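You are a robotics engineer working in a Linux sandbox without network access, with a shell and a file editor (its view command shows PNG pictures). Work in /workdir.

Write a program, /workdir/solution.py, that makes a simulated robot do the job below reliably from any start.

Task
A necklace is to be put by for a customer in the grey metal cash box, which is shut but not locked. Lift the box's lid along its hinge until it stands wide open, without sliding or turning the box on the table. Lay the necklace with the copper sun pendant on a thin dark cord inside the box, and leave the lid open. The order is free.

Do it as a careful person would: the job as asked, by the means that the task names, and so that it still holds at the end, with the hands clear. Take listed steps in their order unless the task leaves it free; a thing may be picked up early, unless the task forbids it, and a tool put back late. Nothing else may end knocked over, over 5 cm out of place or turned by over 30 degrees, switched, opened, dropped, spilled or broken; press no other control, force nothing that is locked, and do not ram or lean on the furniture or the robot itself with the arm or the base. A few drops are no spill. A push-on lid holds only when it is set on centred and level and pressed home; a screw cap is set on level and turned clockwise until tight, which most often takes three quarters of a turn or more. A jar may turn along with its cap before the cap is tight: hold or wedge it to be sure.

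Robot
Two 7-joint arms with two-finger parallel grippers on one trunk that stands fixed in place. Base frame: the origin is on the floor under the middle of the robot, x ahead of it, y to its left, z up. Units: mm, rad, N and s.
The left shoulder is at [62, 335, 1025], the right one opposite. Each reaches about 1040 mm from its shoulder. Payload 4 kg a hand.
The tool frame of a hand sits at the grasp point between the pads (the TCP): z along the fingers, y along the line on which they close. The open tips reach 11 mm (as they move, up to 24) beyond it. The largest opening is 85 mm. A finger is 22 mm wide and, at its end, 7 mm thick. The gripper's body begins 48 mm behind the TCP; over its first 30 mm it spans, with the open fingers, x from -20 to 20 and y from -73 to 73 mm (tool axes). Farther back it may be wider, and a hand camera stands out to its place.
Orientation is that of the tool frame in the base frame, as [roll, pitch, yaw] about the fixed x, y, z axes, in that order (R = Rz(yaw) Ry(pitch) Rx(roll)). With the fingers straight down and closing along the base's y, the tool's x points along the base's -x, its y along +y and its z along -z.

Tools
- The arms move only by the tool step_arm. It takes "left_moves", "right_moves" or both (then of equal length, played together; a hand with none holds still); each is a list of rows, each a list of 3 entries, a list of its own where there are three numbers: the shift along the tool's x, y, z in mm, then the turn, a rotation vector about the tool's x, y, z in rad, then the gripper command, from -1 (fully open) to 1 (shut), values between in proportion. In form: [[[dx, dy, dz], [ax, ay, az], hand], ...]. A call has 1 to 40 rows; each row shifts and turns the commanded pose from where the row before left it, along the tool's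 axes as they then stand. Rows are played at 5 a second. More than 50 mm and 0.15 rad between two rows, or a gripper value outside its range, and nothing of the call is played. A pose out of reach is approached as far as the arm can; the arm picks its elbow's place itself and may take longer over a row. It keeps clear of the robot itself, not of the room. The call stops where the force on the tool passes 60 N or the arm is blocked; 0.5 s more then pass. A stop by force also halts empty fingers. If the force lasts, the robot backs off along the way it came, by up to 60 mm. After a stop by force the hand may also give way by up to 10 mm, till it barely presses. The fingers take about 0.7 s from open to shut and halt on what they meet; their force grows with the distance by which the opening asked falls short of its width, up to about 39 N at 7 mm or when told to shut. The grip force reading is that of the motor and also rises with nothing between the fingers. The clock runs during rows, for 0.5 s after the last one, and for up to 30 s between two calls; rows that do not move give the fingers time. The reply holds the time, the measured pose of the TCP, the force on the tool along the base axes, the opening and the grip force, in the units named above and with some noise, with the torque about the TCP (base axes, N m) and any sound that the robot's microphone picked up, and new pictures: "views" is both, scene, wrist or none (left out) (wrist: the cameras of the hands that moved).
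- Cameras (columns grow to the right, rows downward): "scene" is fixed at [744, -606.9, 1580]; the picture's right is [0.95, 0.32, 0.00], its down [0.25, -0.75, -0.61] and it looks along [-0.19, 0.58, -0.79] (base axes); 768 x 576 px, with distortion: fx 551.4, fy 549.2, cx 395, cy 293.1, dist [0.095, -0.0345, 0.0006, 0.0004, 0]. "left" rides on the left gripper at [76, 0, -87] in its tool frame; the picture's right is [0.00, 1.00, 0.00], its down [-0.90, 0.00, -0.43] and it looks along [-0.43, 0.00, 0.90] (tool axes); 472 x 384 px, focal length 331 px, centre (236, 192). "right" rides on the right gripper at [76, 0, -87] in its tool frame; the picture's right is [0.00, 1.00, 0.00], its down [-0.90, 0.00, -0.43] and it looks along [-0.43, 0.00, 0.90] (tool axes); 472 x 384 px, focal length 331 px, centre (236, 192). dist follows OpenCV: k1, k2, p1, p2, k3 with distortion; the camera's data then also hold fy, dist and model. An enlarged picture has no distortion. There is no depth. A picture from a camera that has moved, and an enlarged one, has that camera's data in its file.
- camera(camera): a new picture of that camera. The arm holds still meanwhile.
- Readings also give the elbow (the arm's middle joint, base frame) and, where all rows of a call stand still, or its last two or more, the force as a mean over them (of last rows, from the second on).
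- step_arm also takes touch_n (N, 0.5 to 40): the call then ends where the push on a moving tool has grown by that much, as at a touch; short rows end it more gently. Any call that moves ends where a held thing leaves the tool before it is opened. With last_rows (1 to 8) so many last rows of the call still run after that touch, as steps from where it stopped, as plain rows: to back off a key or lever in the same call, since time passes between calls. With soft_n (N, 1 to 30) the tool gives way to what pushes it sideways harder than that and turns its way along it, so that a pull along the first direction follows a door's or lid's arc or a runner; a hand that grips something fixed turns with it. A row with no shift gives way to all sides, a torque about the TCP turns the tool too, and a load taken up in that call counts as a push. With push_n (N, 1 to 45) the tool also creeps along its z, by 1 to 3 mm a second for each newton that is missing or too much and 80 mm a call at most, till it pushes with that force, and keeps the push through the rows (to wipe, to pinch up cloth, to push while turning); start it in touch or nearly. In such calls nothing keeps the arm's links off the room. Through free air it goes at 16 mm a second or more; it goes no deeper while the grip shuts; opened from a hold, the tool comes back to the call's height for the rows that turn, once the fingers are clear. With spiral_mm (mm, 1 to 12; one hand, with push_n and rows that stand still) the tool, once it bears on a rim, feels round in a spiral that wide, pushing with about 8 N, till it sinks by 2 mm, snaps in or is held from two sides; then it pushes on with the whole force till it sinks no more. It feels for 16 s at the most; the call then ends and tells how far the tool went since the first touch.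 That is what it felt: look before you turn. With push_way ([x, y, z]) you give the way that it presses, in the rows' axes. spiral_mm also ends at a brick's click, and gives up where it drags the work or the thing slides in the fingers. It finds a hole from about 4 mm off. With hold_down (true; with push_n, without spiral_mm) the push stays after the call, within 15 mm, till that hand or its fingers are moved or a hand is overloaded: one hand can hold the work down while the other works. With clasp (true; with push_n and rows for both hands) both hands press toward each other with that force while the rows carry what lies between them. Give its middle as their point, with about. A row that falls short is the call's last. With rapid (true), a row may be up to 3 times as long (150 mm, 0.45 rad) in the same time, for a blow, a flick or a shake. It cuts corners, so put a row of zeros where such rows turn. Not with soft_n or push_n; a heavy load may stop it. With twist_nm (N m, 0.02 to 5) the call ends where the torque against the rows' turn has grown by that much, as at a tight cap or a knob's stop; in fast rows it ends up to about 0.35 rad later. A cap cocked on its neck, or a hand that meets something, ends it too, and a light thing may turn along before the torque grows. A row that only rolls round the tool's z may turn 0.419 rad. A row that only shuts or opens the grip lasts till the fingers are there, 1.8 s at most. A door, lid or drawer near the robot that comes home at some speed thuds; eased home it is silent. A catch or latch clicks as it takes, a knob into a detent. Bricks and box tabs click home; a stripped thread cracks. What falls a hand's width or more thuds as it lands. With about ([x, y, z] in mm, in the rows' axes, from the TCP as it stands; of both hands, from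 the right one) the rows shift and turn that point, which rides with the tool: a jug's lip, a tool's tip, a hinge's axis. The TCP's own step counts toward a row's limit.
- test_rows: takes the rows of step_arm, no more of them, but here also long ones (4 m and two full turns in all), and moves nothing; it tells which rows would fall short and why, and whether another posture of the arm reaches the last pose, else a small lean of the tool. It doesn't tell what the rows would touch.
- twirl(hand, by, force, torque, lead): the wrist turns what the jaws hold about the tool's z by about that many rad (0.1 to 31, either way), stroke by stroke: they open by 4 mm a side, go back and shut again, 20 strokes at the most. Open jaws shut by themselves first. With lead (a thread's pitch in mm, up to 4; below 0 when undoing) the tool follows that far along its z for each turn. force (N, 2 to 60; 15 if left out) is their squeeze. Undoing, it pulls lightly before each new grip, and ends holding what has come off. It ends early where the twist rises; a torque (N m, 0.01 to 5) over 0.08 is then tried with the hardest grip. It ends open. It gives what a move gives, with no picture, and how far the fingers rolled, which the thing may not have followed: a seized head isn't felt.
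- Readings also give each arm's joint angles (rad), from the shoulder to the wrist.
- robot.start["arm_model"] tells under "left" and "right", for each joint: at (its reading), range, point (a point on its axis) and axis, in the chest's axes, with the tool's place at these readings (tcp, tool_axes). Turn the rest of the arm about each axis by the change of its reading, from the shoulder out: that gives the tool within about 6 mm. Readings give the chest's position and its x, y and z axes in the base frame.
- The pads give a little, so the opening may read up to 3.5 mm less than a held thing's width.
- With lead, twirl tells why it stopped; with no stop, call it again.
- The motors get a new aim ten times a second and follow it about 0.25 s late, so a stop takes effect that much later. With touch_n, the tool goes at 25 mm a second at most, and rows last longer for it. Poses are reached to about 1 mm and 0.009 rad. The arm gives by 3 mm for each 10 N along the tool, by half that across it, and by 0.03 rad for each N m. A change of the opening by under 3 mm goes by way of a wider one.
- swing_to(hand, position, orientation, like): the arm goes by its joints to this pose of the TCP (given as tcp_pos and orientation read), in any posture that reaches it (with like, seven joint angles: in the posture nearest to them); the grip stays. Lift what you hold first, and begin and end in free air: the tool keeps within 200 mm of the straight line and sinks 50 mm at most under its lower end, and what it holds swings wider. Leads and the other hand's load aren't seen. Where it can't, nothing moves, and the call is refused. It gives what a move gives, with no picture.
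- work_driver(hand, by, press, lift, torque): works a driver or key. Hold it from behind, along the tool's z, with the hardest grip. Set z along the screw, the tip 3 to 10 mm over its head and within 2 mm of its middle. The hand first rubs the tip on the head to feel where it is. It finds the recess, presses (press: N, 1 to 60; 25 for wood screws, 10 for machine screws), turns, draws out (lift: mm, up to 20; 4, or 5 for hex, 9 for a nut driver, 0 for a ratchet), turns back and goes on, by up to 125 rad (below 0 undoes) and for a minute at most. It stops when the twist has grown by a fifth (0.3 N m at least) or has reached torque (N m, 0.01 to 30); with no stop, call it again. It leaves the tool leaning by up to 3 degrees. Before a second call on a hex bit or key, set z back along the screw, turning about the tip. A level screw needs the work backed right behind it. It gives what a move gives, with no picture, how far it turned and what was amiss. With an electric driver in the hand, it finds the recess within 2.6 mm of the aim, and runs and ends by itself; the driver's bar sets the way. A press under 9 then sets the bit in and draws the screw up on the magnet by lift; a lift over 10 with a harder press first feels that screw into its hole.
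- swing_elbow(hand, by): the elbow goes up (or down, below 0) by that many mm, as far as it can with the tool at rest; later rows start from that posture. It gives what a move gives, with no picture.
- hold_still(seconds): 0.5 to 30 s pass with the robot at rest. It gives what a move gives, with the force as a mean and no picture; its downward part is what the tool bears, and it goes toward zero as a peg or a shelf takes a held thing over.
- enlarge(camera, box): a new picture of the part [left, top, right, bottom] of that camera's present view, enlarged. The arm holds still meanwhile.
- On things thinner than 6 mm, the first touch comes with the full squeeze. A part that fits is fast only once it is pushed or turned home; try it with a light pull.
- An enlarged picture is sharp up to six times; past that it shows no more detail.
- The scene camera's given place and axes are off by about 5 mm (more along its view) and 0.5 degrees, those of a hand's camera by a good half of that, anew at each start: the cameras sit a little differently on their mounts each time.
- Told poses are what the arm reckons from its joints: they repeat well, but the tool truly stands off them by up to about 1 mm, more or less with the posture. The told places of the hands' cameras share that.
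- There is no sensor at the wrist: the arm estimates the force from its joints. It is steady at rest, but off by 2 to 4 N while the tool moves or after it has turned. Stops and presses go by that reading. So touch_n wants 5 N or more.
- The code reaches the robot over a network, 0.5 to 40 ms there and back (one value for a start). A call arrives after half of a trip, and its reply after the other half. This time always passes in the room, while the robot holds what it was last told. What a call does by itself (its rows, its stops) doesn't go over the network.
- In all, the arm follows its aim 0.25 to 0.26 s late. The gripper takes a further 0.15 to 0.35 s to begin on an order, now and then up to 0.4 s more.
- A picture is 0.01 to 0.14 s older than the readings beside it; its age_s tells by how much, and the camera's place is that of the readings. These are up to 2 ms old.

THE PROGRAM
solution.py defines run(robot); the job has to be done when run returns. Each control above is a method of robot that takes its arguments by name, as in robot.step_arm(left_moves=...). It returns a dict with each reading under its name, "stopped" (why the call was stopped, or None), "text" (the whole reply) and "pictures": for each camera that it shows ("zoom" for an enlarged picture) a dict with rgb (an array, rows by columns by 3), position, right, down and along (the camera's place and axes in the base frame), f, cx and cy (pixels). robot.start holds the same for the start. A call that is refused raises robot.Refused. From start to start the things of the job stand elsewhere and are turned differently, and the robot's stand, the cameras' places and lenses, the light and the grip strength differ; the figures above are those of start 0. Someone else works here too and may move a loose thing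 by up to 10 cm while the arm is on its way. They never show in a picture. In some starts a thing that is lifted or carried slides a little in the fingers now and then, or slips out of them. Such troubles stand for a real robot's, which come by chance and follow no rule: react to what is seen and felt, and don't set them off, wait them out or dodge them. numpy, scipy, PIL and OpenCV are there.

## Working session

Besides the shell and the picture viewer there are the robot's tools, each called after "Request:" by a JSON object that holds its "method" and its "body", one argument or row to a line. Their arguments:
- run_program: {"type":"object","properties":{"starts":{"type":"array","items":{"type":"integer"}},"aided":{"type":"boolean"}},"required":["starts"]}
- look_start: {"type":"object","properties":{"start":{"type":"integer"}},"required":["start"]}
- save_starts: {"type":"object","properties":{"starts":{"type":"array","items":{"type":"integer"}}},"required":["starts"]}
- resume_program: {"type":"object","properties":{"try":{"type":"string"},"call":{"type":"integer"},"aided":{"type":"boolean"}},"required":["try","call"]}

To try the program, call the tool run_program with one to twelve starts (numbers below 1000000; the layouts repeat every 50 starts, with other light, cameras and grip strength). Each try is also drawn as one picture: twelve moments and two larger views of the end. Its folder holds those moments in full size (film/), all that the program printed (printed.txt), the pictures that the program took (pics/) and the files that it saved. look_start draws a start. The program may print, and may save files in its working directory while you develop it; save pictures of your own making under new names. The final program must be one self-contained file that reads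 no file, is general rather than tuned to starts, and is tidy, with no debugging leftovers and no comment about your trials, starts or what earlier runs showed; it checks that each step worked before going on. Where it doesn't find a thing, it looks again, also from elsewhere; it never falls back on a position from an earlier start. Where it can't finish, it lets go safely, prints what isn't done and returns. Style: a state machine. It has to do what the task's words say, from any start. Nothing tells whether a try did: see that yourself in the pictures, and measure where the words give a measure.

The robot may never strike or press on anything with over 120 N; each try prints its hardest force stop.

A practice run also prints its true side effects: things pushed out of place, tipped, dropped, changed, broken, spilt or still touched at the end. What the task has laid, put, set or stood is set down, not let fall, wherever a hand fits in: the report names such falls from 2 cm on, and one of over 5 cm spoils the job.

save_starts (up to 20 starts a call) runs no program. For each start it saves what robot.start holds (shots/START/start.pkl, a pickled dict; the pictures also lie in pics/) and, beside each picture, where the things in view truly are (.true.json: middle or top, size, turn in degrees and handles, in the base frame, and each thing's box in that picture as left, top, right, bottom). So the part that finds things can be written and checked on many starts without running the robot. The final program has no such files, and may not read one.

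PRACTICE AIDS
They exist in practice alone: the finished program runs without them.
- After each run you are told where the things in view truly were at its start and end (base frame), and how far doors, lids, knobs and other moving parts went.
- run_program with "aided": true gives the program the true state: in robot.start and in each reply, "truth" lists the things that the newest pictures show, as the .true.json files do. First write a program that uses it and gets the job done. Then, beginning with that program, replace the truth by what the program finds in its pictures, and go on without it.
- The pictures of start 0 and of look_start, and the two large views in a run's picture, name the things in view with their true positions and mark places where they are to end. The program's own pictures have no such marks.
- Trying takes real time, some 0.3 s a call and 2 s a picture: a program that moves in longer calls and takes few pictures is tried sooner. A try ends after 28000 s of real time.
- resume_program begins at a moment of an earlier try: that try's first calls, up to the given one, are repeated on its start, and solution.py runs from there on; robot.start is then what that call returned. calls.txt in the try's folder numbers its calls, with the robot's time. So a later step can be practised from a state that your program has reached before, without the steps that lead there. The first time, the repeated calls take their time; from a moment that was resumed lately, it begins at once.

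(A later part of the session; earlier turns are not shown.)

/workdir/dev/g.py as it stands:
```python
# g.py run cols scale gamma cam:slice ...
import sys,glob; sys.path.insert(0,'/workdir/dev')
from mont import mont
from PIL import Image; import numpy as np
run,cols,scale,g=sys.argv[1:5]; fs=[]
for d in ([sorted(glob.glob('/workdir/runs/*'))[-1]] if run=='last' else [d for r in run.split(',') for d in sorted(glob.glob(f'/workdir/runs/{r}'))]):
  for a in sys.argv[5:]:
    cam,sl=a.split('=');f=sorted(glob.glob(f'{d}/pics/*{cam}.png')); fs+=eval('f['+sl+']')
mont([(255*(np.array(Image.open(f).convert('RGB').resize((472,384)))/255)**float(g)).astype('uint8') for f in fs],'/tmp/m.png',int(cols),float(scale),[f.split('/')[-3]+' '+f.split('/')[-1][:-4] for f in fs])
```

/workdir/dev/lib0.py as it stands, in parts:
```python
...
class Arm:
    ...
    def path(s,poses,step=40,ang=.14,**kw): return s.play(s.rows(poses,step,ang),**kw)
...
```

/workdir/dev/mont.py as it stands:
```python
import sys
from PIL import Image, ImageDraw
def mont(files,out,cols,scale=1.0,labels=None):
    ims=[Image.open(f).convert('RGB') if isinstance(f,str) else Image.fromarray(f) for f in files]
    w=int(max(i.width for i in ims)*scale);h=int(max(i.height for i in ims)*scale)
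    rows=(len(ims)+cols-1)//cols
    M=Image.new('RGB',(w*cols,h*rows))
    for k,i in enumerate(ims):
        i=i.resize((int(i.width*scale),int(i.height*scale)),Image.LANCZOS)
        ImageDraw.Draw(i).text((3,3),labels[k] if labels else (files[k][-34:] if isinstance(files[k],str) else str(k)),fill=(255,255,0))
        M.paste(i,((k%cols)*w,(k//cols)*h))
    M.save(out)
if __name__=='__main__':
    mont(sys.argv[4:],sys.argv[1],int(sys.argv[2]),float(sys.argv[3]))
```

Request:
{"method": "run_program", "body": {
  "starts": [1,2,4,5,6,7,8,9,10,12,13,15]
}}

```text
start 1: the program ran to its end; ended at 116 s after 71 calls; force stops 0; side effects: none; picture: runs/042_start1/film.png
truly, at the start (base frame, mm): lid of the cash box middle [633.0, -314.0, 828.0], turned to -0.0 degrees (shut 0.0, open 100.0); copper sun necklace middle [691.0, 234.0, 753.0], turned -90.0 degrees; cash box middle [630.0, -315.0, 777.0], turned -74.0 degrees; turquoise shell pendant middle [580.0, 32.0, 757.0], turned -90.0 degrees; drop charm middle [577.0, 63.0, 756.0], turned -90.0 degrees; green stone pendant middle [581.0, 85.0, 759.0], turned -90.0 degrees; malachite sun pendant middle [585.0, -22.0, 758.0], turned -90.0 degrees; dolphin charm middle [586.0, 53.0, 756.0], turned -90.0 degrees; malachite stone charm middle [595.0, 17.0, 757.0], turned -90.0 degrees; shell charm middle [602.0, 48.0, 756.0], turned -90.0 degrees; lapis sun pendant middle [585.0, -77.0, 758.0], turned -90.0 degrees; linen liner middle [602.0, 50.0, 753.0], turned -90.0 degrees; cash box key middle [567.0, -341.0, 785.0], turned to 90.0 degrees (shut 0.0, open 90.0); seahorse charm middle [609.0, 58.0, 758.0], turned -90.0 degrees; linen liner middle [602.0, -52.0, 754.0], turned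 -90.0 degrees; copper sun charm middle [616.0, 35.0, 758.0], turned -90.0 degrees
truly, at the end (base frame, mm): lid of the cash box middle [742.0, -283.0, 878.0], turned to 100.0 degrees (shut 0.0, open 100.0); copper sun necklace middle [630.0, -296.0, 757.0], turned -126.0 degrees; open cash box top [635.0, -314.0, 753.0], turned -74.0 degrees; cash box middle [630.0, -315.0, 777.0], turned -74.0 degrees; cash box key middle [568.0, -341.0, 785.0], turned to 90.0 degrees (shut 0.0, open 90.0); lapis sun pendant middle [585.0, -77.0, 758.0], turned -90.0 degrees; malachite sun pendant middle [585.0, -22.0, 758.0], turned -90.0 degrees; linen liner middle [602.0, -52.0, 754.0], turned -90.0 degrees; jewellery brush middle [840.0, -340.0, 767.0], turned -90.0 degrees; garnet sun pendant middle [625.0, -50.0, 758.0], turned -90.0 degrees; turquoise shell pendant middle [580.0, 32.0, 757.0], turned -90.0 degrees; malachite stone charm middle [595.0, 17.0, 757.0], turned -90.0 degrees; turquoise wrapped pendant middle [822.0, -423.0, 754.0], turned -90.0 degrees; fish bead middle [626.0, 12.0, 757.0], turned -90.0 degrees; dolphin charm middle [586.0, 53.0, 756.0], turned -90.0 degrees; drop charm middle [577.0, 63.0, 756.0], turned -90.0 degrees
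truly, parts that move: lid of the cash box turns from 0 (shut) to 100 (open) degrees: -0 at the start, -0 to 100 on the way, 100 at the end; cash box key turns from 0 (shut) to 90 (open) degrees: 90 at the start, 90 to 90 on the way, 90 at the end
  box [ 633.3 -312.1  750.9    3.4] 0.94 1.24
  near lip 1.7 0.73 2.5
  lid 100 0.93 4.4
  scores [1.87, 1.2, 1.16]
  necklace [651.4 225.6 751.5] -12
  scores [1.99, 0.95, 0.95]
  again [648.  224.9 751.5] 1.56 0.03
  lifted 2.9
  taken 2.9 0.0 None
  hang [0.33000001311302185, 0.25999999046325684, 0.23000000417232513] [-97.    3.7 -52.5]
  lay -1.69 16 [ 79.   -7.  -23.4] [ -23.9   -3.7 -107.7]

start 2: the program ran to its end; ended at 128 s after 84 calls; force stops 0; side effects: sun cord is still touched; picture: runs/042_start2/film.png
truly, at the start (base frame, mm): lid of the cash box middle [663.0, -379.0, 828.0], turned to -0.0 degrees (shut 0.0, open 100.0); copper sun necklace middle [741.0, 234.0, 753.0], turned -90.0 degrees; cash box middle [667.0, -379.0, 777.0], turned 84.0 degrees; turquoise shell pendant middle [630.0, 32.0, 757.0], turned -90.0 degrees; malachite sun pendant middle [635.0, -22.0, 758.0], turned -90.0 degrees; drop charm middle [627.0, 63.0, 756.0], turned -90.0 degrees; green stone pendant middle [631.0, 85.0, 759.0], turned -90.0 degrees; dolphin charm middle [636.0, 53.0, 756.0], turned -90.0 degrees; lapis sun pendant middle [635.0, -77.0, 758.0], turned -90.0 degrees; shell charm middle [652.0, 48.0, 756.0], turned -90.0 degrees; linen liner middle [652.0, -52.0, 754.0], turned -90.0 degrees; linen liner middle [652.0, 50.0, 753.0], turned -90.0 degrees; seahorse charm middle [659.0, 58.0, 758.0], turned -90.0 degrees; copper sun charm middle [666.0, 36.0, 758.0], turned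 -90.0 degrees; fish bead middle [676.0, 12.0, 757.0], turned -90.0 degrees; garnet sun pendant middle [675.0, -50.0, 758.0], turned -90.0 degrees
truly, at the end (base frame, mm): lid of the cash box middle [550.0, -369.0, 878.0], turned to 100.0 degrees (shut 0.0, open 100.0); copper sun necklace middle [660.0, -368.0, 1024.0], turned -158.0 degrees; open cash box top [661.0, -380.0, 753.0], turned 85.0 degrees; cash box middle [665.0, -380.0, 777.0], turned 85.0 degrees; cash box key middle [733.0, -379.0, 785.0], turned to 90.0 degrees (shut 0.0, open 90.0); lapis sun pendant middle [635.0, -77.0, 758.0], turned -90.0 degrees; jewellery brush middle [890.0, -340.0, 767.0], turned -90.0 degrees; linen liner middle [652.0, -52.0, 754.0], turned -90.0 degrees; turquoise wrapped pendant middle [872.0, -422.0, 754.0], turned -90.0 degrees; malachite sun pendant middle [635.0, -22.0, 758.0], turned -90.0 degrees; garnet sun pendant middle [675.0, -50.0, 758.0], turned -90.0 degrees; turquoise shell pendant middle [630.0, 32.0, 757.0], turned -90.0 degrees; water jug middle [960.0, -485.0, 822.0], turned 110.0 degrees; garnet wrapped pendant middle [876.0, -541.0, 754.0], turned -90.0 degrees; fish bead middle [676.0, 12.0, 757.0], turned -90.0 degrees; rose quartz wrapped pendant middle [870.0, -570.0, 754.0], turned -90.0 degrees
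truly, parts that move: lid of the cash box turns from 0 (shut) to 100 (open) degrees: -0 at the start, -0 to 100 on the way, 100 at the end; cash box key turns from 0 (shut) to 90 (open) degrees: 90 at the start, 90 to 90 on the way, 90 at the end
  box [ 663.2 -379.   751.1    6.2] 0.93 1.22
  near handle 1.05 0.88 2.4
  near handle 1.05 0.78 33.3
  box [ 663.  -379.1  751.2    6.2] 0.93 1.26
  near handle 1.05 0.89 2.8
  near handle 1.05 0.9 1.0
  grip 7.9
  lid 100 0.8 4.2
  scores [1.64, 1.09, 1.07]
  necklace [698.  224.2 751.5] -12
  scores [2.12, 1.58, 1.22]
  again [697.6 224.1 751.5] 0.1 0.17
  lifted 2.4
  taken 2.4 0.0 None
  hang [0.25, 0.05999999865889549, 0.1599999964237213] [-100.6    2.1  -40. ]
lay_down the necklace does not hang from the hand

start 4: the program ran to its end; ended at 120 s after 69 calls; force stops 0; side effects: none; picture: runs/042_start4/film.png
truly, at the start (base frame, mm): lid of the cash box middle [647.0, -345.0, 828.0], turned to -0.0 degrees (shut 0.0, open 100.0); copper sun necklace middle [691.0, 284.0, 753.0], turned -90.0 degrees; cash box middle [650.0, -347.0, 777.0], turned 55.0 degrees; turquoise shell pendant middle [580.0, 82.0, 757.0], turned -90.0 degrees; malachite sun pendant middle [585.0, 28.0, 758.0], turned -90.0 degrees; drop charm middle [577.0, 113.0, 756.0], turned -90.0 degrees; lapis sun pendant middle [585.0, -27.0, 758.0], turned -90.0 degrees; dolphin charm middle [586.0, 103.0, 756.0], turned -90.0 degrees; malachite stone charm middle [595.0, 67.0, 757.0], turned -90.0 degrees; green stone pendant middle [581.0, 135.0, 759.0], turned -90.0 degrees; linen liner middle [602.0, -2.0, 754.0], turned -90.0 degrees; shell charm middle [602.0, 98.0, 756.0], turned -90.0 degrees; linen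 liner middle [602.0, 100.0, 753.0], turned -90.0 degrees; seahorse charm middle [609.0, 108.0, 758.0], turned -90.0 degrees; copper sun charm middle [616.0, 85.0, 758.0], turned -90.0 degrees; cash box key middle [709.0, -380.0, 785.0], turned to 90.0 degrees (shut 0.0, open 90.0)
truly, at the end (base frame, mm): lid of the cash box middle [552.0, -280.0, 878.0], turned to 100.0 degrees (shut 0.0, open 100.0); copper sun necklace middle [616.0, -335.0, 757.0], turned -46.0 degrees; open cash box top [644.0, -343.0, 753.0], turned 56.0 degrees; cash box middle [648.0, -345.0, 777.0], turned 56.0 degrees; cash box key middle [708.0, -377.0, 785.0], turned to 90.0 degrees (shut 0.0, open 90.0); jewellery brush middle [840.0, -290.0, 767.0], turned -90.0 degrees; turquoise wrapped pendant middle [822.0, -373.0, 754.0], turned -90.0 degrees; garnet wrapped pendant middle [826.0, -491.0, 754.0], turned -90.0 degrees; water jug middle [910.0, -435.0, 822.0], turned 110.0 degrees; rose quartz wrapped pendant middle [820.0, -520.0, 754.0], turned -90.0 degrees; lapis sun pendant middle [585.0, -27.0, 758.0], turned -90.0 degrees; polish tin lid middle [928.0, -285.0, 771.0], turned -90.0 degrees; metal polish tin middle [928.0, -285.0, 761.0], turned -90.0 degrees; linen liner middle [602.0, -2.0, 754.0], turned -90.0 degrees; garnet sun pendant middle [625.0, 0.0, 758.0], turned -90.0 degrees; malachite sun pendant middle [585.0, 28.0, 758.0], turned -90.0 degrees
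truly, parts that move: lid of the cash box turns from 0 (shut) to 100 (open) degrees: -0 at the start, -0 to 100 on the way, 100 at the end; cash box key turns from 0 (shut) to 90 (open) degrees: 90 at the start, 90 to 90 on the way, 90 at the end; start key of the ultrasonic cleaner slides from 0 (shut) to 2 (open) mm: -0 at the start, -0 to -0 on the way, -0 at the end
  box [ 643.4 -342.4  749.9    5.7] 0.92 1.5
  near handle 0.51 0.83 3.4
  grip 7.9
  lid 99 0.75 6.2
  scores [2.22, 1.51, 1.45]
  necklace [649.5 277.1 751.5] -12
  scores [2.14, 1.08, 0.99]
  again [647.1 276.2 751.5] 1.77 0.09
  lifted 2.9
  taken 2.9 0.0 None
  hang [0.3700000047683716, 0.33000001311302185, 0.36000001430511475] [-90.8   4.7 -47.5]
  lay -0.45 24 [ 78.4 -14.4 -22.7] [ -20.3   -4.7 -100.4]

start 5: the program ran to its end; ended at 108 s after 67 calls; force stops 0; side effects: none; picture: runs/042_start5/film.png
truly, at the start (base frame, mm): lid of the cash box middle [646.0, -401.0, 828.0], turned to -0.0 degrees (shut 0.0, open 100.0); copper sun necklace middle [691.0, 284.0, 753.0], turned -90.0 degrees; cash box middle [648.0, -403.0, 777.0], turned 44.0 degrees; cash box key middle [700.0, -447.0, 785.0], turned to 90.0 degrees (shut 0.0, open 90.0); malachite sun pendant middle [585.0, 28.0, 758.0], turned -90.0 degrees; turquoise shell pendant middle [580.0, 82.0, 757.0], turned -90.0 degrees; lapis sun pendant middle [585.0, -27.0, 758.0], turned -90.0 degrees; drop charm middle [577.0, 113.0, 756.0], turned -90.0 degrees; linen liner middle [602.0, -2.0, 754.0], turned -90.0 degrees; dolphin charm middle [586.0, 103.0, 756.0], turned -90.0 degrees; green stone pendant middle [581.0, 135.0, 759.0], turned -90.0 degrees; shell charm middle [602.0, 98.0, 756.0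], turned -90.0 degrees; linen liner middle [602.0, 100.0, 753.0], turned -90.0 degrees; garnet sun pendant middle [625.0, 0.0, 758.0], turned -90.0 degrees; copper sun charm middle [616.0, 86.0, 758.0], turned -90.0 degrees; seahorse charm middle [609.0, 108.0, 758.0], turned -90.0 degrees
truly, at the end (base frame, mm): lid of the cash box middle [567.0, -320.0, 878.0], turned to 100.0 degrees (shut 0.0, open 100.0); copper sun necklace middle [623.0, -391.0, 757.0], turned -59.0 degrees; open cash box top [644.0, -400.0, 753.0], turned 44.0 degrees; cash box middle [648.0, -403.0, 777.0], turned 44.0 degrees; cash box key middle [700.0, -446.0, 785.0], turned to 90.0 degrees (shut 0.0, open 90.0); turquoise wrapped pendant middle [822.0, -372.0, 754.0], turned -90.0 degrees; garnet wrapped pendant middle [826.0, -491.0, 754.0], turned -90.0 degrees; jewellery brush middle [840.0, -290.0, 767.0], turned -90.0 degrees; rose quartz wrapped pendant middle [820.0, -520.0, 754.0], turned -90.0 degrees; water jug middle [910.0, -435.0, 822.0], turned 110.0 degrees; box lid middle [895.0, -585.0, 797.0], turned -90.0 degrees; malachite wrapped pendant middle [820.0, -635.0, 754.0], turned -90.0 degrees; polish tin lid middle [928.0, -285.0, 771.0], turned -90.0 degrees; gift box middle [895.0, -585.0, 773.0], turned -90.0 degrees; metal polish tin middle [928.0, -285.0, 761.0], turned -90.0 degrees; lapis sun pendant middle [585.0, -27.0, 758.0], turned -90.0 degrees
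truly, parts that move: lid of the cash box turns from 0 (shut) to 100 (open) degrees: -0 at the start, -0 to 100 on the way, 100 at the end; cash box key turns from 0 (shut) to 90 (open) degrees: 90 at the start, 90 to 90 on the way, 90 at the end; start key of the ultrasonic cleaner slides from 0 (shut) to 2 (open) mm: -0 at the start, -0 to -0 on the way, -0 at the end
  box [ 642.4 -402.5  750.4    5.5] 0.93 1.58
  near handle 0.0 0.85 1.9
  grip 7.6
  lid 100 0.8 3.9
  scores [2.44, 1.59, 1.59]
  necklace [648.3 274.6 751.5] -12
  scores [2.18, 1.1, 1.04]
  again [646.5 274.5 751.5] 1.8 0.09
  lifted 2.8
  taken 2.8 0.0 None
  hang [0.3799999952316284, 0.36000001430511475, 0.44999998807907104] [-94.2   1.8 -47.5]
  lay -0.74 16 [ 71.7  -9.6 -23.4] [ -19.9   -1.8 -103.6]

start 6: the program ran to its end; ended at 361 s after 293 calls; force stops 0; side effects: none; picture: runs/042_start6/film.png
truly, at the start (base frame, mm): lid of the cash box middle [706.0, -302.0, 828.0], turned to -0.0 degrees (shut 0.0, open 100.0); copper sun necklace middle [691.0, 334.0, 753.0], turned -90.0 degrees; cash box middle [710.0, -302.0, 777.0], turned 90.0 degrees; cash box key middle [777.0, -294.0, 785.0], turned to 90.0 degrees (shut 0.0, open 90.0); malachite sun pendant middle [585.0, 78.0, 758.0], turned -90.0 degrees; lapis sun pendant middle [585.0, 23.0, 758.0], turned -90.0 degrees; turquoise shell pendant middle [580.0, 132.0, 757.0], turned -90.0 degrees; drop charm middle [577.0, 163.0, 756.0], turned -90.0 degrees; linen liner middle [602.0, 48.0, 754.0], turned -90.0 degrees; dolphin charm middle [586.0, 153.0, 756.0], turned -90.0 degrees; green stone pendant middle [581.0, 185.0, 759.0], turned -90.0 degrees
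truly, at the end (base frame, mm): lid of the cash box middle [591.0, -304.0, 878.0], turned to 100.0 degrees (shut 0.0, open 100.0); copper sun necklace middle [691.0, 331.0, 753.0], turned -89.0 degrees; open cash box top [703.0, -303.0, 753.0], turned 91.0 degrees; cash box middle [707.0, -303.0, 777.0], turned 91.0 degrees; wire heart earring middle [634.0, 368.0, 753.0], turned -90.0 degrees; beaded ring earring middle [584.0, 378.0, 752.0], turned -90.0 degrees; copper bangle middle [597.0, 249.0, 756.0], turned -90.0 degrees; linen liner middle [602.0, 252.0, 754.0], turned -90.0 degrees; wire heart earring middle [633.0, 403.0, 752.0], turned -90.0 degrees; oval hoop earring middle [691.0, 359.0, 752.0], turned -90.0 degrees; wide plain copper ring middle [677.0, 250.0, 765.0], turned -90.0 degrees; jasper copper ring middle [690.0, 275.0, 757.0], turned -90.0 degrees; beaded ring earring middle [583.0, 405.0, 752.0], turned -90.0 degrees; oval hoop earring middle [688.0, 378.0, 752.0], turned -90.0 degrees; lapis pendant middle [622.0, 181.0, 758.0], turned -90.0 degrees; amethyst copper ring middle [697.0, 247.0, 757.0], turned -90.0 degrees
truly, parts that move: lid of the cash box turns from 0 (shut) to 100 (open) degrees: -0 at the start, -0 to 100 on the way, 100 at the end; cash box key turns from 0 (shut) to 90 (open) degrees: 90 at the start, 90 to 90 on the way, 90 at the end
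  box [ 706.3 -303.1  751.     0. ] 0.93 1.2
  near handle 1.05 0.8 14.8
  box [ 706.5 -302.8  751.3    6.3] 0.92 1.21
  near handle 1.05 0.82 14.7
  box [ 705.7 -303.1  750.7    0. ] 0.91 1.24
  near handle 1.05 0.83 12.7
  box [ 706.1 -302.8  751.2    0. ] 0.91 1.26
  near handle 1.05 0.83 15.5
  box [ 706.2 -302.9  751.1    6.3] 0.91 1.21
  near handle 1.05 0.81 15.0
  box [ 705.9 -303.   750.9    0. ] 0.92 1.24
  near handle 1.05 0.82 13.1
  box [ 706.  -302.9  751.2    0. ] 0.92 1.25
  near handle 1.05 0.83 15.5
  box [ 706.3 -303.1  751.1    6.3] 0.92 1.24
  near handle 1.05 0.85 14.4
  box [ 706.3 -303.   751.1    6.3] 0.92 1.25
  near handle 1.05 0.84 14.4
  box [ 706.4 -303.   751.     6.3] 0.92 1.24
  near handle 1.05 0.85 13.0
  box [ 706.3 -303.   751.1    6.3] 0.91 1.25
  near handle 1.05 0.85 15.4
  box [ 706.3 -303.1  751.1    0. ] 0.92 1.24
  near handle 1.05 0.84 11.8
  box [ 706.  -303.1  751.1    6.3] 0.91 1.23
  near handle 1.05 0.85 11.8
  box [ 706.5 -303.   751.2    0. ] 0.92 1.24
  near handle 1.05 0.79 13.1
  box [ 706.5 -303.1  751.2    0. ] 0.93 1.24
  near handle 1.05 0.82 14.8
  box [ 706.  -302.6  751.1    6.3] 0.92 1.23
  near handle 1.05 0.82 14.3
  box [ 706.4 -302.9  751.2    6.3] 0.93 1.22
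  near handle 1.05 0.85 13.6
  box [ 706.3 -303.   751.2    6.3] 0.92 1.23
  near handle 1.05 0.83 14.0
  box [ 706.2 -303.2  750.8    6.3] 0.92 1.24
  near handle 1.05 0.84 11.7
  box [ 706.2 -302.9  751.     6.3] 0.92 1.23
  near handle 1.05 0.81 13.4
  box [ 706.3 -302.9  751.2    6.3] 0.92 1.21
  near handle 1.05 0.82 14.1
  box [ 706.  -303.1  751.1    6.3] 0.92 1.22
  near handle 1.05 0.83 1.1
  grip 8.1
  lid 100 0.78 4.0
  scores [1.42, 1.02, 0.94]
  necklace [651.1 324.6 751.5] -12
  scores [1.86, 1.46, 1.12]
  again [647.3 324.8 751.5] 1.64 0.63
  lifted 0.0
pinch_cord the pinch missed the cord

start 7: the program ran to its end; ended at 124 s after 72 calls; force stops 0; side effects: none; picture: runs/042_start7/film.png
truly, at the start (base frame, mm): lid of the cash box middle [753.0, -295.0, 828.0], turned to -0.0 degrees (shut 0.0, open 100.0); copper sun necklace middle [791.0, 234.0, 753.0], turned -90.0 degrees; cash box middle [750.0, -296.0, 777.0], turned -75.0 degrees; cash box key middle [687.0, -321.0, 785.0], turned to 90.0 degrees (shut 0.0, open 90.0); green stone pendant middle [681.0, 85.0, 759.0], turned -90.0 degrees; turquoise shell pendant middle [680.0, 32.0, 757.0], turned -90.0 degrees; dolphin charm middle [686.0, 53.0, 756.0], turned -90.0 degrees; copper bangle middle [697.0, 150.0, 756.0], turned -90.0 degrees; linen liner middle [702.0, 152.0, 754.0], turned -90.0 degrees; shell charm middle [702.0, 48.0, 756.0], turned -90.0 degrees; linen liner middle [702.0, 50.0, 753.0], turned -90.0 degrees; seahorse charm middle [709.0, 58.0, 758.0], turned -90.0 degrees; malachite sun pendant middle [685.0, -22.0, 758.0], turned -90.0 degrees; lapis pendant middle [722.0, 82.0, 758.0], turned -90.0 degrees; copper sun charm middle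 [716.0, 35.0, 758.0], turned -90.0 degrees; fish bead middle [726.0, 12.0, 757.0], turned -90.0 degrees
truly, at the end (base frame, mm): lid of the cash box middle [862.0, -266.0, 878.0], turned to 100.0 degrees (shut 0.0, open 100.0); copper sun necklace middle [743.0, -286.0, 757.0], turned -131.0 degrees; open cash box top [754.0, -295.0, 753.0], turned -75.0 degrees; cash box middle [750.0, -296.0, 777.0], turned -75.0 degrees; cash box key middle [687.0, -321.0, 785.0], turned to 90.0 degrees (shut 0.0, open 90.0); lapis sun pendant middle [685.0, -77.0, 758.0], turned -90.0 degrees; jewellery brush middle [940.0, -340.0, 767.0], turned -90.0 degrees; malachite sun pendant middle [685.0, -22.0, 758.0], turned -90.0 degrees; linen liner middle [702.0, -52.0, 754.0], turned -90.0 degrees; garnet sun pendant middle [725.0, -50.0, 758.0], turned -90.0 degrees; turquoise shell pendant middle [680.0, 32.0, 757.0], turned -90.0 degrees; turquoise wrapped pendant middle [922.0, -423.0, 754.0], turned -90.0 degrees; dolphin charm middle [686.0, 52.0, 756.0], turned -90.0 degrees; copper sun charm middle [716.0, 35.0, 758.0], turned -90.0 degrees; shell charm middle [702.0, 48.0, 756.0], turned -90.0 degrees; linen liner middle [702.0, 50.0, 753.0], turned -90.0 degrees
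truly, parts that move: lid of the cash box turns from 0 (shut) to 100 (open) degrees: -0 at the start, -0 to 100 on the way, 100 at the end; cash box key turns from 0 (shut) to 90 (open) degrees: 90 at the start, 90 to 90 on the way, 90 at the end
  box [ 753.3 -298.2  750.8    3.4] 0.9 1.49
  near lip 1.45 0.75 1.5
  lid 100 0.87 2.4
  scores [1.53, 1.0, 0.99]
  necklace [746.  224.3 751.5] -12
  scores [2.09, 1.57, 1.14]
  again [747.  224.7 751.5] 0.6 0.3
  lifted 2.4
  taken 2.4 0.0 None
  hang [0.25999999046325684, 0.2199999988079071, 0.12999999523162842] [-98.5   0.5 -47.5]
  lay -1.45 24 [ 80.2  -9.6 -22.7] [ -16.3   -0.5 -108.2]

start 8: the program ran to its end; ended at 130 s after 71 calls; force stops 0; side effects: none; picture: runs/042_start8/film.png
truly, at the start (base frame, mm): lid of the cash box middle [789.0, -227.0, 828.0], turned to -0.0 degrees (shut 0.0, open 100.0); copper sun necklace middle [791.0, 334.0, 753.0], turned -90.0 degrees; cash box middle [785.0, -227.0, 777.0], turned -86.0 degrees; turquoise shell pendant middle [680.0, 132.0, 757.0], turned -90.0 degrees; drop charm middle [677.0, 163.0, 756.0], turned -90.0 degrees; green stone pendant middle [681.0, 185.0, 759.0], turned -90.0 degrees; dolphin charm middle [686.0, 153.0, 756.0], turned -90.0 degrees; malachite sun pendant middle [685.0, 78.0, 758.0], turned -90.0 degrees; cash box key middle [719.0, -239.0, 785.0], turned to 90.0 degrees (shut 0.0, open 90.0); shell charm middle [702.0, 148.0, 756.0], turned -90.0 degrees; linen liner middle [702.0, 150.0, 753.0], turned -90.0 degrees; lapis sun pendant middle [685.0, 23.0, 758.0], turned -90.0 degrees; seahorse charm middle [709.0, 158.0, 758.0], turned -90.0 degrees; copper sun charm middle [716.0, 135.0, 758.0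], turned -90.0 degrees; linen liner middle [702.0, 48.0, 754.0], turned -90.0 degrees
truly, at the end (base frame, mm): lid of the cash box middle [902.0, -220.0, 878.0], turned to 100.0 degrees (shut 0.0, open 100.0); copper sun necklace middle [774.0, -220.0, 757.0], turned -144.0 degrees; open cash box top [791.0, -227.0, 753.0], turned -86.0 degrees; cash box middle [786.0, -227.0, 777.0], turned -86.0 degrees; cash box key middle [719.0, -239.0, 785.0], turned to 90.0 degrees (shut 0.0, open 90.0); jewellery brush middle [940.0, -240.0, 767.0], turned -90.0 degrees; lapis sun pendant middle [685.0, 23.0, 758.0], turned -90.0 degrees; turquoise wrapped pendant middle [922.0, -323.0, 754.0], turned -90.0 degrees; linen liner middle [702.0, 48.0, 754.0], turned -90.0 degrees; malachite sun pendant middle [685.0, 78.0, 758.0], turned -90.0 degrees; garnet sun pendant middle [725.0, 50.0, 758.0], turned -90.0 degrees; water jug middle [1010.0, -385.0, 822.0], turned 110.0 degrees; turquoise shell pendant middle [680.0, 132.0, 757.0], turned -90.0 degrees; fish bead middle [726.0, 112.0, 757.0], turned -90.0 degrees; polish tin lid middle [1028.0, -235.0, 771.0], turned -90.0 degrees; metal polish tin middle [1028.0, -235.0, 761.0], turned -90.0 degrees
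truly, parts that move: lid of the cash box turns from 0 (shut) to 100 (open) degrees: -0 at the start, -0 to 100 on the way, 100 at the end; cash box key turns from 0 (shut) to 90 (open) degrees: 90 at the start, 90 to 90 on the way, 90 at the end; start key of the ultrasonic cleaner slides from 0 (shut) to 2 (open) mm: -0 at the start, -0 to -0 on the way, -0 at the end; lid of the ultrasonic cleaner turns from 0 (shut) to 100 (open) degrees: -0 at the start, -0 to -0 on the way, -0 at the end
  box [ 791.2 -228.8  751.     3.2] 0.92 1.42
  near lip 1.2 0.78 3.0
  lid 100 0.9 2.9
  scores [2.16, 1.44, 1.39]
  necklace [748.  326.2 751.5] -12
  scores [2.37, 1.74, 1.35]
  again [748.4 326.1 751.5] 1.96 0.53
  lifted 2.4
  taken 2.4 0.0 None
  hang [0.27000001072883606, 0.2199999988079071, 0.3700000047683716] [-105.9   -9.6  -35. ]
  lay -1.43 32 [ 77.5  -4.  -21.7] [   2.8    9.6 -111.5]

start 9: the program ran to its end; ended at 72 s after 41 calls; force stops 0; side effects: none; picture: runs/042_start9/film.png
truly, at the start (base frame, mm): lid of the cash box middle [702.0, -277.0, 828.0], turned to -0.0 degrees (shut 0.0, open 100.0); copper sun necklace middle [741.0, 334.0, 753.0], turned -90.0 degrees; cash box middle [698.0, -278.0, 777.0], turned -79.0 degrees; cash box key middle [634.0, -298.0, 785.0], turned to 90.0 degrees (shut 0.0, open 90.0)
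truly, at the end (base frame, mm): lid of the cash box middle [813.0, -256.0, 878.0], turned to 100.0 degrees (shut 0.0, open 100.0); copper sun necklace middle [741.0, 334.0, 753.0], turned -90.0 degrees; open cash box top [704.0, -277.0, 753.0], turned -79.0 degrees; cash box middle [699.0, -278.0, 777.0], turned -79.0 degrees; carnelian earring card middle [884.0, 252.0, 776.0], turned -90.0 degrees; brown card pack middle [888.0, 251.0, 774.0], turned -90.0 degrees; carnelian earring middle [844.0, 266.0, 772.0], turned -90.0 degrees; black card pack middle [892.0, 251.0, 768.0], turned -90.0 degrees; carnelian earring middle [842.0, 241.0, 772.0], turned -90.0 degrees; small hoop earring middle [836.0, 372.0, 751.0], turned -90.0 degrees; narrow plain copper ring middle [801.0, 282.0, 760.0], turned -90.0 degrees; small hoop earring middle [837.0, 387.0, 751.0], turned -90.0 degrees; triangle hoop earring middle [806.0, 350.0, 751.0], turned -90.0 degrees; carnelian copper ring middle [788.0, 263.0, 766.0], turned -91.0 degrees; cash box key middle [634.0, -298.0, 785.0], turned to 90.0 degrees (shut 0.0, open 90.0); triangle hoop earring middle [806.0, 376.0, 751.0], turned -90.0 degrees
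truly, parts that move: lid of the cash box turns from 0 (shut) to 100 (open) degrees: -0 at the start, -0 to 100 on the way, 100 at the end; cash box key turns from 0 (shut) to 90 (open) degrees: 90 at the start, 90 to 90 on the way, 90 at the end; lid of the ultrasonic cleaner turns from 0 (shut) to 100 (open) degrees: -0 at the start, -0 to -0 on the way, -0 at the end
  box [ 703.6 -275.1  751.1    3.3] 0.93 1.4
  near lip 1.7 0.79 2.8
  lid 100 0.87 2.6
  scores [1.33, 1.03, 0.9]
  scores [0.87, 0.76, 0.75]
  scores [0.84, 0.81, 0.81]
  scores [1.1, 1.08, 1.02]
find_necklace the necklace was not found

start 10: the program ran to its end; ended at 123 s after 69 calls; force stops 0; side effects: none; picture: runs/042_start10/film.png
truly, at the start (base frame, mm): lid of the cash box middle [695.0, -291.0, 828.0], turned to -0.0 degrees (shut 0.0, open 100.0); copper sun necklace middle [741.0, 234.0, 753.0], turned -90.0 degrees; cash box middle [692.0, -293.0, 777.0], turned -66.0 degrees; cash box key middle [633.0, -326.0, 785.0], turned to 90.0 degrees (shut 0.0, open 90.0); green stone pendant middle [631.0, 85.0, 759.0], turned -90.0 degrees; drop charm middle [627.0, 63.0, 756.0], turned -90.0 degrees; turquoise shell pendant middle [630.0, 32.0, 757.0], turned -90.0 degrees; dolphin charm middle [636.0, 53.0, 756.0], turned -90.0 degrees; copper bangle middle [647.0, 150.0, 756.0], turned -90.0 degrees; shell charm middle [652.0, 48.0, 756.0], turned -90.0 degrees; linen liner middle [652.0, 153.0, 754.0], turned -90.0 degrees; linen liner middle [652.0, 50.0, 753.0], turned -90.0 degrees; seahorse charm middle [659.0, 58.0, 758.0], turned -90.0 degrees; lapis pendant middle [672.0, 82.0, 758.0], turned -90.0 degrees; malachite sun pendant middle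 [635.0, -22.0, 758.0], turned -90.0 degrees; copper sun charm middle [666.0, 36.0, 758.0], turned -90.0 degrees
truly, at the end (base frame, mm): lid of the cash box middle [799.0, -246.0, 878.0], turned to 100.0 degrees (shut 0.0, open 100.0); copper sun necklace middle [692.0, -272.0, 757.0], turned -119.0 degrees; open cash box top [697.0, -291.0, 753.0], turned -66.0 degrees; cash box middle [693.0, -292.0, 777.0], turned -66.0 degrees; cash box key middle [634.0, -326.0, 785.0], turned to 90.0 degrees (shut 0.0, open 90.0); lapis sun pendant middle [635.0, -77.0, 758.0], turned -90.0 degrees; malachite sun pendant middle [635.0, -22.0, 758.0], turned -90.0 degrees; linen liner middle [652.0, -52.0, 754.0], turned -90.0 degrees; jewellery brush middle [890.0, -340.0, 767.0], turned -90.0 degrees; garnet sun pendant middle [675.0, -50.0, 758.0], turned -90.0 degrees; turquoise shell pendant middle [630.0, 32.0, 757.0], turned -90.0 degrees; turquoise wrapped pendant middle [872.0, -422.0, 754.0], turned -90.0 degrees; fish bead middle [676.0, 12.0, 757.0], turned -90.0 degrees; dolphin charm middle [636.0, 53.0, 756.0], turned -90.0 degrees; linen liner middle [761.0, -52.0, 754.0], turned -90.0 degrees; drop charm middle [627.0, 63.0, 756.0], turned -90.0 degrees
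truly, parts that move: lid of the cash box turns from 0 (shut) to 100 (open) degrees: -0 at the start, -0 to 100 on the way, 100 at the end; cash box key turns from 0 (shut) to 90 (open) degrees: 90 at the start, 90 to 90 on the way, 90 at the end
  box [ 695.7 -291.7  750.8    3.5] 0.93 1.24
  near lip 1.45 0.87 1.7
  lid 100 0.91 3.5
  scores [2.46, 1.6, 1.57]
  necklace [698.4 227.3 751.5] -12
  scores [2.41, 1.73, 1.4]
  again [697.6 226.1 751.5] 0.11 0.17
  lifted 2.7
  taken 2.7 0.0 None
  hang [0.4300000071525574, 0.4099999964237213, 0.23999999463558197] [-100.8    4.5  -37.5]
  lay -1.59 24 [ 79.1  -7.5 -22.7] [  -8.6   -4.5 -107.2]

start 12: the program ran to its end; ended at 34 s after 20 calls; force stops 0; side effects: none; picture: runs/042_start12/film.png
truly, at the start (base frame, mm): lid of the cash box middle [752.0, -252.0, 828.0], turned to -0.0 degrees (shut 0.0, open 100.0); copper sun necklace middle [791.0, 284.0, 753.0], turned -90.0 degrees; cash box middle [751.0, -256.0, 777.0], turned -11.0 degrees; turquoise shell pendant middle [680.0, 82.0, 757.0], turned -90.0 degrees; drop charm middle [677.0, 113.0, 756.0], turned -90.0 degrees; green stone pendant middle [681.0, 135.0, 759.0], turned -90.0 degrees; dolphin charm middle [686.0, 103.0, 756.0], turned -90.0 degrees; malachite sun pendant middle [685.0, 28.0, 758.0], turned -90.0 degrees; shell charm middle [702.0, 98.0, 756.0], turned -90.0 degrees; cash box key middle [745.0, -323.0, 785.0], turned to 90.0 degrees (shut 0.0, open 90.0); linen liner middle [702.0, 100.0, 753.0], turned -90.0 degrees; lapis sun pendant middle [685.0, -27.0, 758.0], turned -90.0 degrees; seahorse charm middle [709.0, 108.0, 758.0], turned -90.0 degrees; copper sun charm middle [716.0, 85.0, 758.0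], turned -90.0 degrees; linen liner middle [702.0, -2.0, 754.0], turned -90.0 degrees; lapis pendant middle [722.0, 132.0, 758.0], turned -90.0 degrees
truly, at the end (base frame, mm): lid of the cash box middle [772.0, -141.0, 878.0], turned to 100.0 degrees (shut 0.0, open 100.0); copper sun necklace middle [791.0, 284.0, 753.0], turned -90.0 degrees; cash box middle [751.0, -254.0, 777.0], turned -11.0 degrees; lapis sun pendant middle [685.0, -27.0, 758.0], turned -90.0 degrees; garnet sun pendant middle [725.0, 0.0, 758.0], turned -90.0 degrees; linen liner middle [702.0, -2.0, 754.0], turned -90.0 degrees; linen liner middle [811.0, -2.0, 754.0], turned -90.0 degrees; amethyst sun pendant middle [829.0, 0.0, 758.0], turned -90.0 degrees; rose quartz sun pendant middle [789.0, 29.0, 758.0], turned -90.0 degrees; malachite sun pendant middle [685.0, 28.0, 758.0], turned -90.0 degrees; fish bead middle [726.0, 62.0, 757.0], turned -90.0 degrees; tiger eye sun charm middle [806.0, 65.0, 758.0], turned -90.0 degrees; enamel charm middle [741.0, 78.0, 756.0], turned -90.0 degrees; quartz link drop middle [788.0, 75.0, 758.0], turned -90.0 degrees; copper sun charm middle [716.0, 85.0, 758.0], turned -90.0 degrees; rose quartz sun charm middle [774.0, 88.0, 757.0], turned -90.0 degrees
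truly, parts that move: lid of the cash box turns from 0 (shut) to 100 (open) degrees: -0 at the start, -0 to 100 on the way, 100 at the end; cash box key turns from 0 (shut) to 90 (open) degrees: 90 at the start, 90 to 90 on the way, 90 at the end
  box [ 752.  -250.2  750.6    4.5] 0.94 1.55
  near handle 0.75 0.76 1.4
  grip 8.0
check_lid the right arm stopped: out of reach

start 13: the program ran to its end; ended at 118 s after 67 calls; force stops 0; side effects: none; picture: runs/042_start13/film.png
truly, at the start (base frame, mm): lid of the cash box middle [747.0, -358.0, 828.0], turned to -0.0 degrees (shut 0.0, open 100.0); copper sun necklace middle [791.0, 284.0, 753.0], turned -90.0 degrees; cash box middle [744.0, -360.0, 777.0], turned -58.0 degrees; cash box key middle [691.0, -401.0, 785.0], turned to 90.0 degrees (shut 0.0, open 90.0); turquoise shell pendant middle [680.0, 82.0, 757.0], turned -90.0 degrees; malachite sun pendant middle [685.0, 28.0, 758.0], turned -90.0 degrees; drop charm middle [677.0, 113.0, 756.0], turned -90.0 degrees; lapis sun pendant middle [685.0, -27.0, 758.0], turned -90.0 degrees; green stone pendant middle [681.0, 135.0, 759.0], turned -90.0 degrees; dolphin charm middle [686.0, 103.0, 756.0], turned -90.0 degrees; linen liner middle [702.0, -2.0, 754.0], turned -90.0 degrees; shell charm middle [702.0, 98.0, 756.0], turned -90.0 degrees; linen liner middle [702.0, 100.0, 753.0], turned -90.0 degrees
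truly, at the end (base frame, mm): lid of the cash box middle [843.0, -298.0, 878.0], turned to 100.0 degrees (shut 0.0, open 100.0); copper sun necklace middle [736.0, -349.0, 757.0], turned -115.0 degrees; open cash box top [748.0, -357.0, 753.0], turned -58.0 degrees; cash box middle [744.0, -359.0, 777.0], turned -58.0 degrees; cash box key middle [691.0, -401.0, 785.0], turned to 90.0 degrees (shut 0.0, open 90.0); turquoise wrapped pendant middle [922.0, -373.0, 754.0], turned -90.0 degrees; jewellery brush middle [940.0, -290.0, 767.0], turned -90.0 degrees; garnet wrapped pendant middle [926.0, -491.0, 754.0], turned -90.0 degrees; water jug middle [1010.0, -435.0, 822.0], turned 110.0 degrees; lapis sun pendant middle [685.0, -27.0, 758.0], turned -90.0 degrees; rose quartz wrapped pendant middle [920.0, -520.0, 754.0], turned -90.0 degrees; linen liner middle [702.0, -2.0, 754.0], turned -90.0 degrees; malachite sun pendant middle [685.0, 28.0, 758.0], turned -90.0 degrees; garnet sun pendant middle [725.0, 0.0, 758.0], turned -90.0 degrees; polish tin lid middle [1028.0, -285.0, 771.0], turned -90.0 degrees; metal polish tin middle [1028.0, -285.0, 761.0], turned -90.0 degrees
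truly, parts that move: lid of the cash box turns from 0 (shut) to 100 (open) degrees: -0 at the start, -0 to 100 on the way, 100 at the end; cash box key turns from 0 (shut) to 90 (open) degrees: 90 at the start, 90 to 90 on the way, 90 at the end; start key of the ultrasonic cleaner slides from 0 (shut) to 2 (open) mm: -0 at the start, -0 to -0 on the way, -0 at the end
  box [ 747.9 -357.8  750.8    3.7] 0.94 1.42
  near lip 1.2 0.77 3.1
  lid 100 0.83 3.1
  scores [2.1, 1.42, 1.31]
  necklace [747.4 277.5 751.5] -12
  scores [2.32, 1.69, 1.34]
  again [747.  275.3 751.5] 0.6 1.26
  lifted 2.8
  taken 2.8 0.0 None
  hang [0.27000001072883606, 0.1899999976158142, 0.1599999964237213] [-101.5    2.2  -37.5]
  lay -1.56 24 [ 78.9  -6.5 -22.7] [  -7.7   -2.2 -107.9]

start 15: the program ran to its end; ended at 128 s after 68 calls; force stops 0; side effects: none; picture: runs/042_start15/film.png
truly, at the start (base frame, mm): lid of the cash box middle [713.0, -359.0, 828.0], turned to -0.0 degrees (shut 0.0, open 100.0); copper sun necklace middle [791.0, 284.0, 753.0], turned -90.0 degrees; cash box middle [709.0, -359.0, 777.0], turned -88.0 degrees; cash box key middle [642.0, -369.0, 785.0], turned to 90.0 degrees (shut 0.0, open 90.0)
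truly, at the end (base frame, mm): lid of the cash box middle [826.0, -355.0, 878.0], turned to 100.0 degrees (shut 0.0, open 100.0); copper sun necklace middle [700.0, -351.0, 757.0], turned -146.0 degrees; open cash box top [715.0, -359.0, 753.0], turned -88.0 degrees; cash box middle [710.0, -359.0, 777.0], turned -88.0 degrees; cash box key middle [643.0, -369.0, 785.0], turned to 90.0 degrees (shut 0.0, open 90.0); lapis sun pendant middle [685.0, -27.0, 758.0], turned -90.0 degrees; turquoise wrapped pendant middle [922.0, -373.0, 754.0], turned -90.0 degrees; jewellery brush middle [940.0, -290.0, 767.0], turned -90.0 degrees; linen liner middle [702.0, -2.0, 754.0], turned -90.0 degrees; malachite sun pendant middle [685.0, 28.0, 758.0], turned -90.0 degrees; garnet sun pendant middle [725.0, 0.0, 758.0], turned -90.0 degrees; garnet wrapped pendant middle [926.0, -491.0, 754.0], turned -90.0 degrees; rose quartz wrapped pendant middle [920.0, -520.0, 754.0], turned -90.0 degrees; water jug middle [1010.0, -435.0, 822.0], turned 110.0 degrees; turquoise shell pendant middle [680.0, 82.0, 757.0], turned -90.0 degrees; copper sun charm middle [716.0, 85.0, 758.0], turned -90.0 degrees
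truly, parts that move: lid of the cash box turns from 0 (shut) to 100 (open) degrees: -0 at the start, -0 to 100 on the way, 100 at the end; cash box key turns from 0 (shut) to 90 (open) degrees: 90 at the start, 90 to 90 on the way, 90 at the end; start key of the ultrasonic cleaner slides from 0 (shut) to 2 (open) mm: -0 at the start, -0 to -0 on the way, -0 at the end; lid of the ultrasonic cleaner turns from 0 (shut) to 100 (open) degrees: -0 at the start, -0 to -0 on the way, -0 at the end
  box [ 713.1 -358.2  750.     3.2] 0.93 1.3
  near lip 1.7 0.75 0.7
  lid 100 0.89 3.6
  scores [1.79, 1.16, 1.12]
  necklace [750.4 275.6 751.5] -12
  scores [2.22, 1.64, 1.31]
  again [749.  275.  751.5] 0.6 1.53
  lifted 2.9
  taken 2.9 0.0 None
  hang [0.25, 0.10000000149011612, 0.3700000047683716] [-104.4    3.7  -42.5]
  lay -1.63 24 [ 78.1  -4.7 -22.7] [ -12.1   -3.7 -112.1]
```

```bash
cd /workdir; python3 dev/g.py '042_start1,042_start4,042_start5,042_start7,042_start8,042_start10,042_start13,042_start15' 4 .9 .8 right=-1: zoom=-1:
```

```text
(no output)
```

View /tmp/m.png

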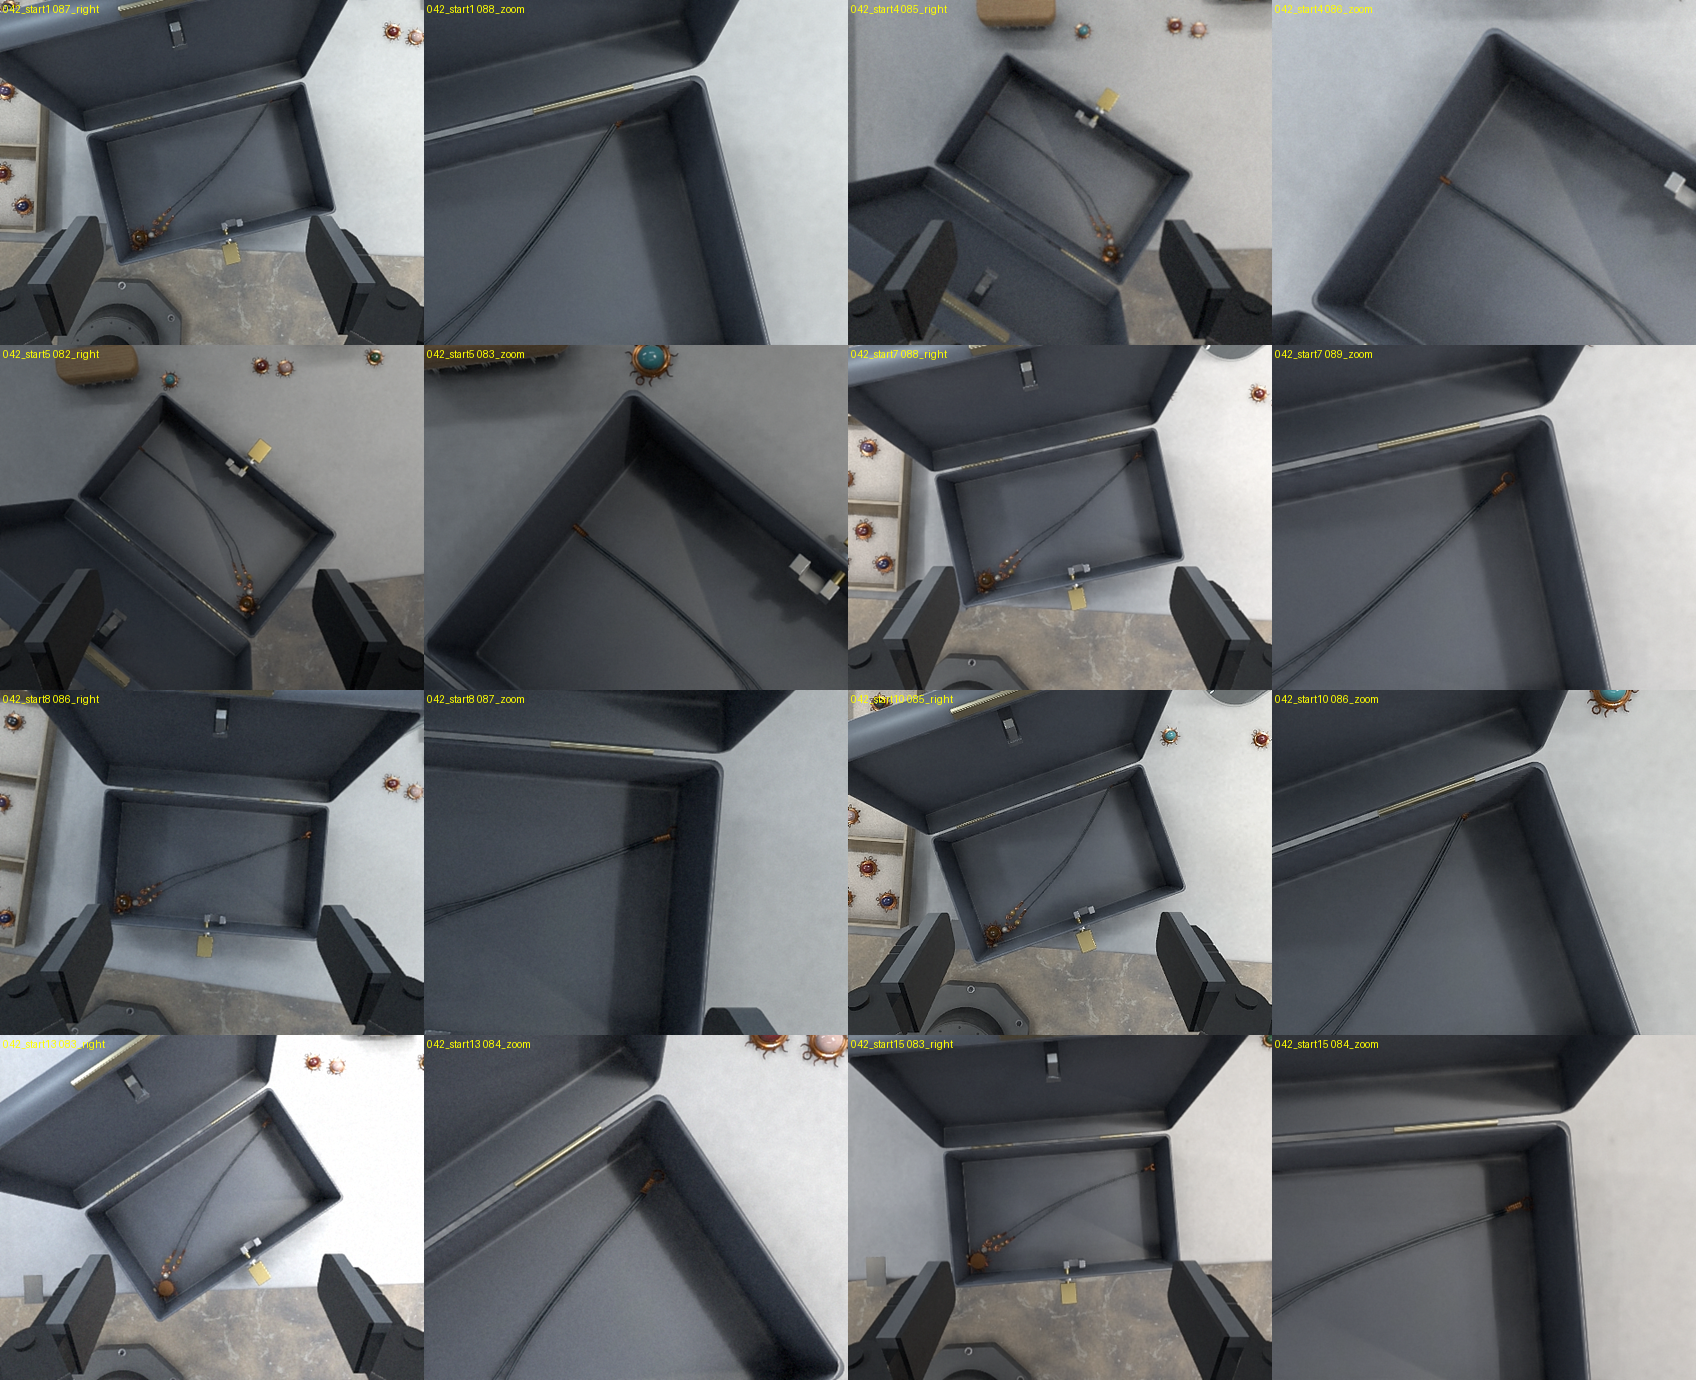

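```bash
cd /workdir; python3 - <<'E'
import sys,glob; sys.path.insert(0,'dev')
from mont import mont
from PIL import Image; import numpy as np
def g(r,c): return sorted(glob.glob(f'runs/042_start{r}/pics/*{c}.png'))
fs=g(2,'left')[-3:]+g(2,'right')[3:6]+g(6,'right')[3:5]+g(6,'left')[-2:]+g(9,'left')[2:3]+g(12,'right')[-1:]
mont([np.array(Image.open(f).convert('RGB')) for f in fs],'/tmp/m.png',4,.92,[f[5:] for f in fs])
E
tail -8 runs/042_start12/calls.txt; ls runs/042_start12 runs/042_start12/film
```

```text
13 17.6 s camera
14 17.7 s test_rows
15 19.2 s step_arm
16 21.1 s step_arm
17 23.4 s step_arm
18 25.2 s step_arm
19 33.0 s step_arm
20 33.9 s step_arm
runs/042_start12:
calls.txt
film
film.png
pics
printed.txt
solution.py

runs/042_start12/film:
00_0s.png
01_1s.png
02_1s.png
03_8s.png
04_8s.png
05_16s.png
06_16s.png
07_21s.png
08_21s.png
09_33s.png
10_33s.png
11_34s.png
```

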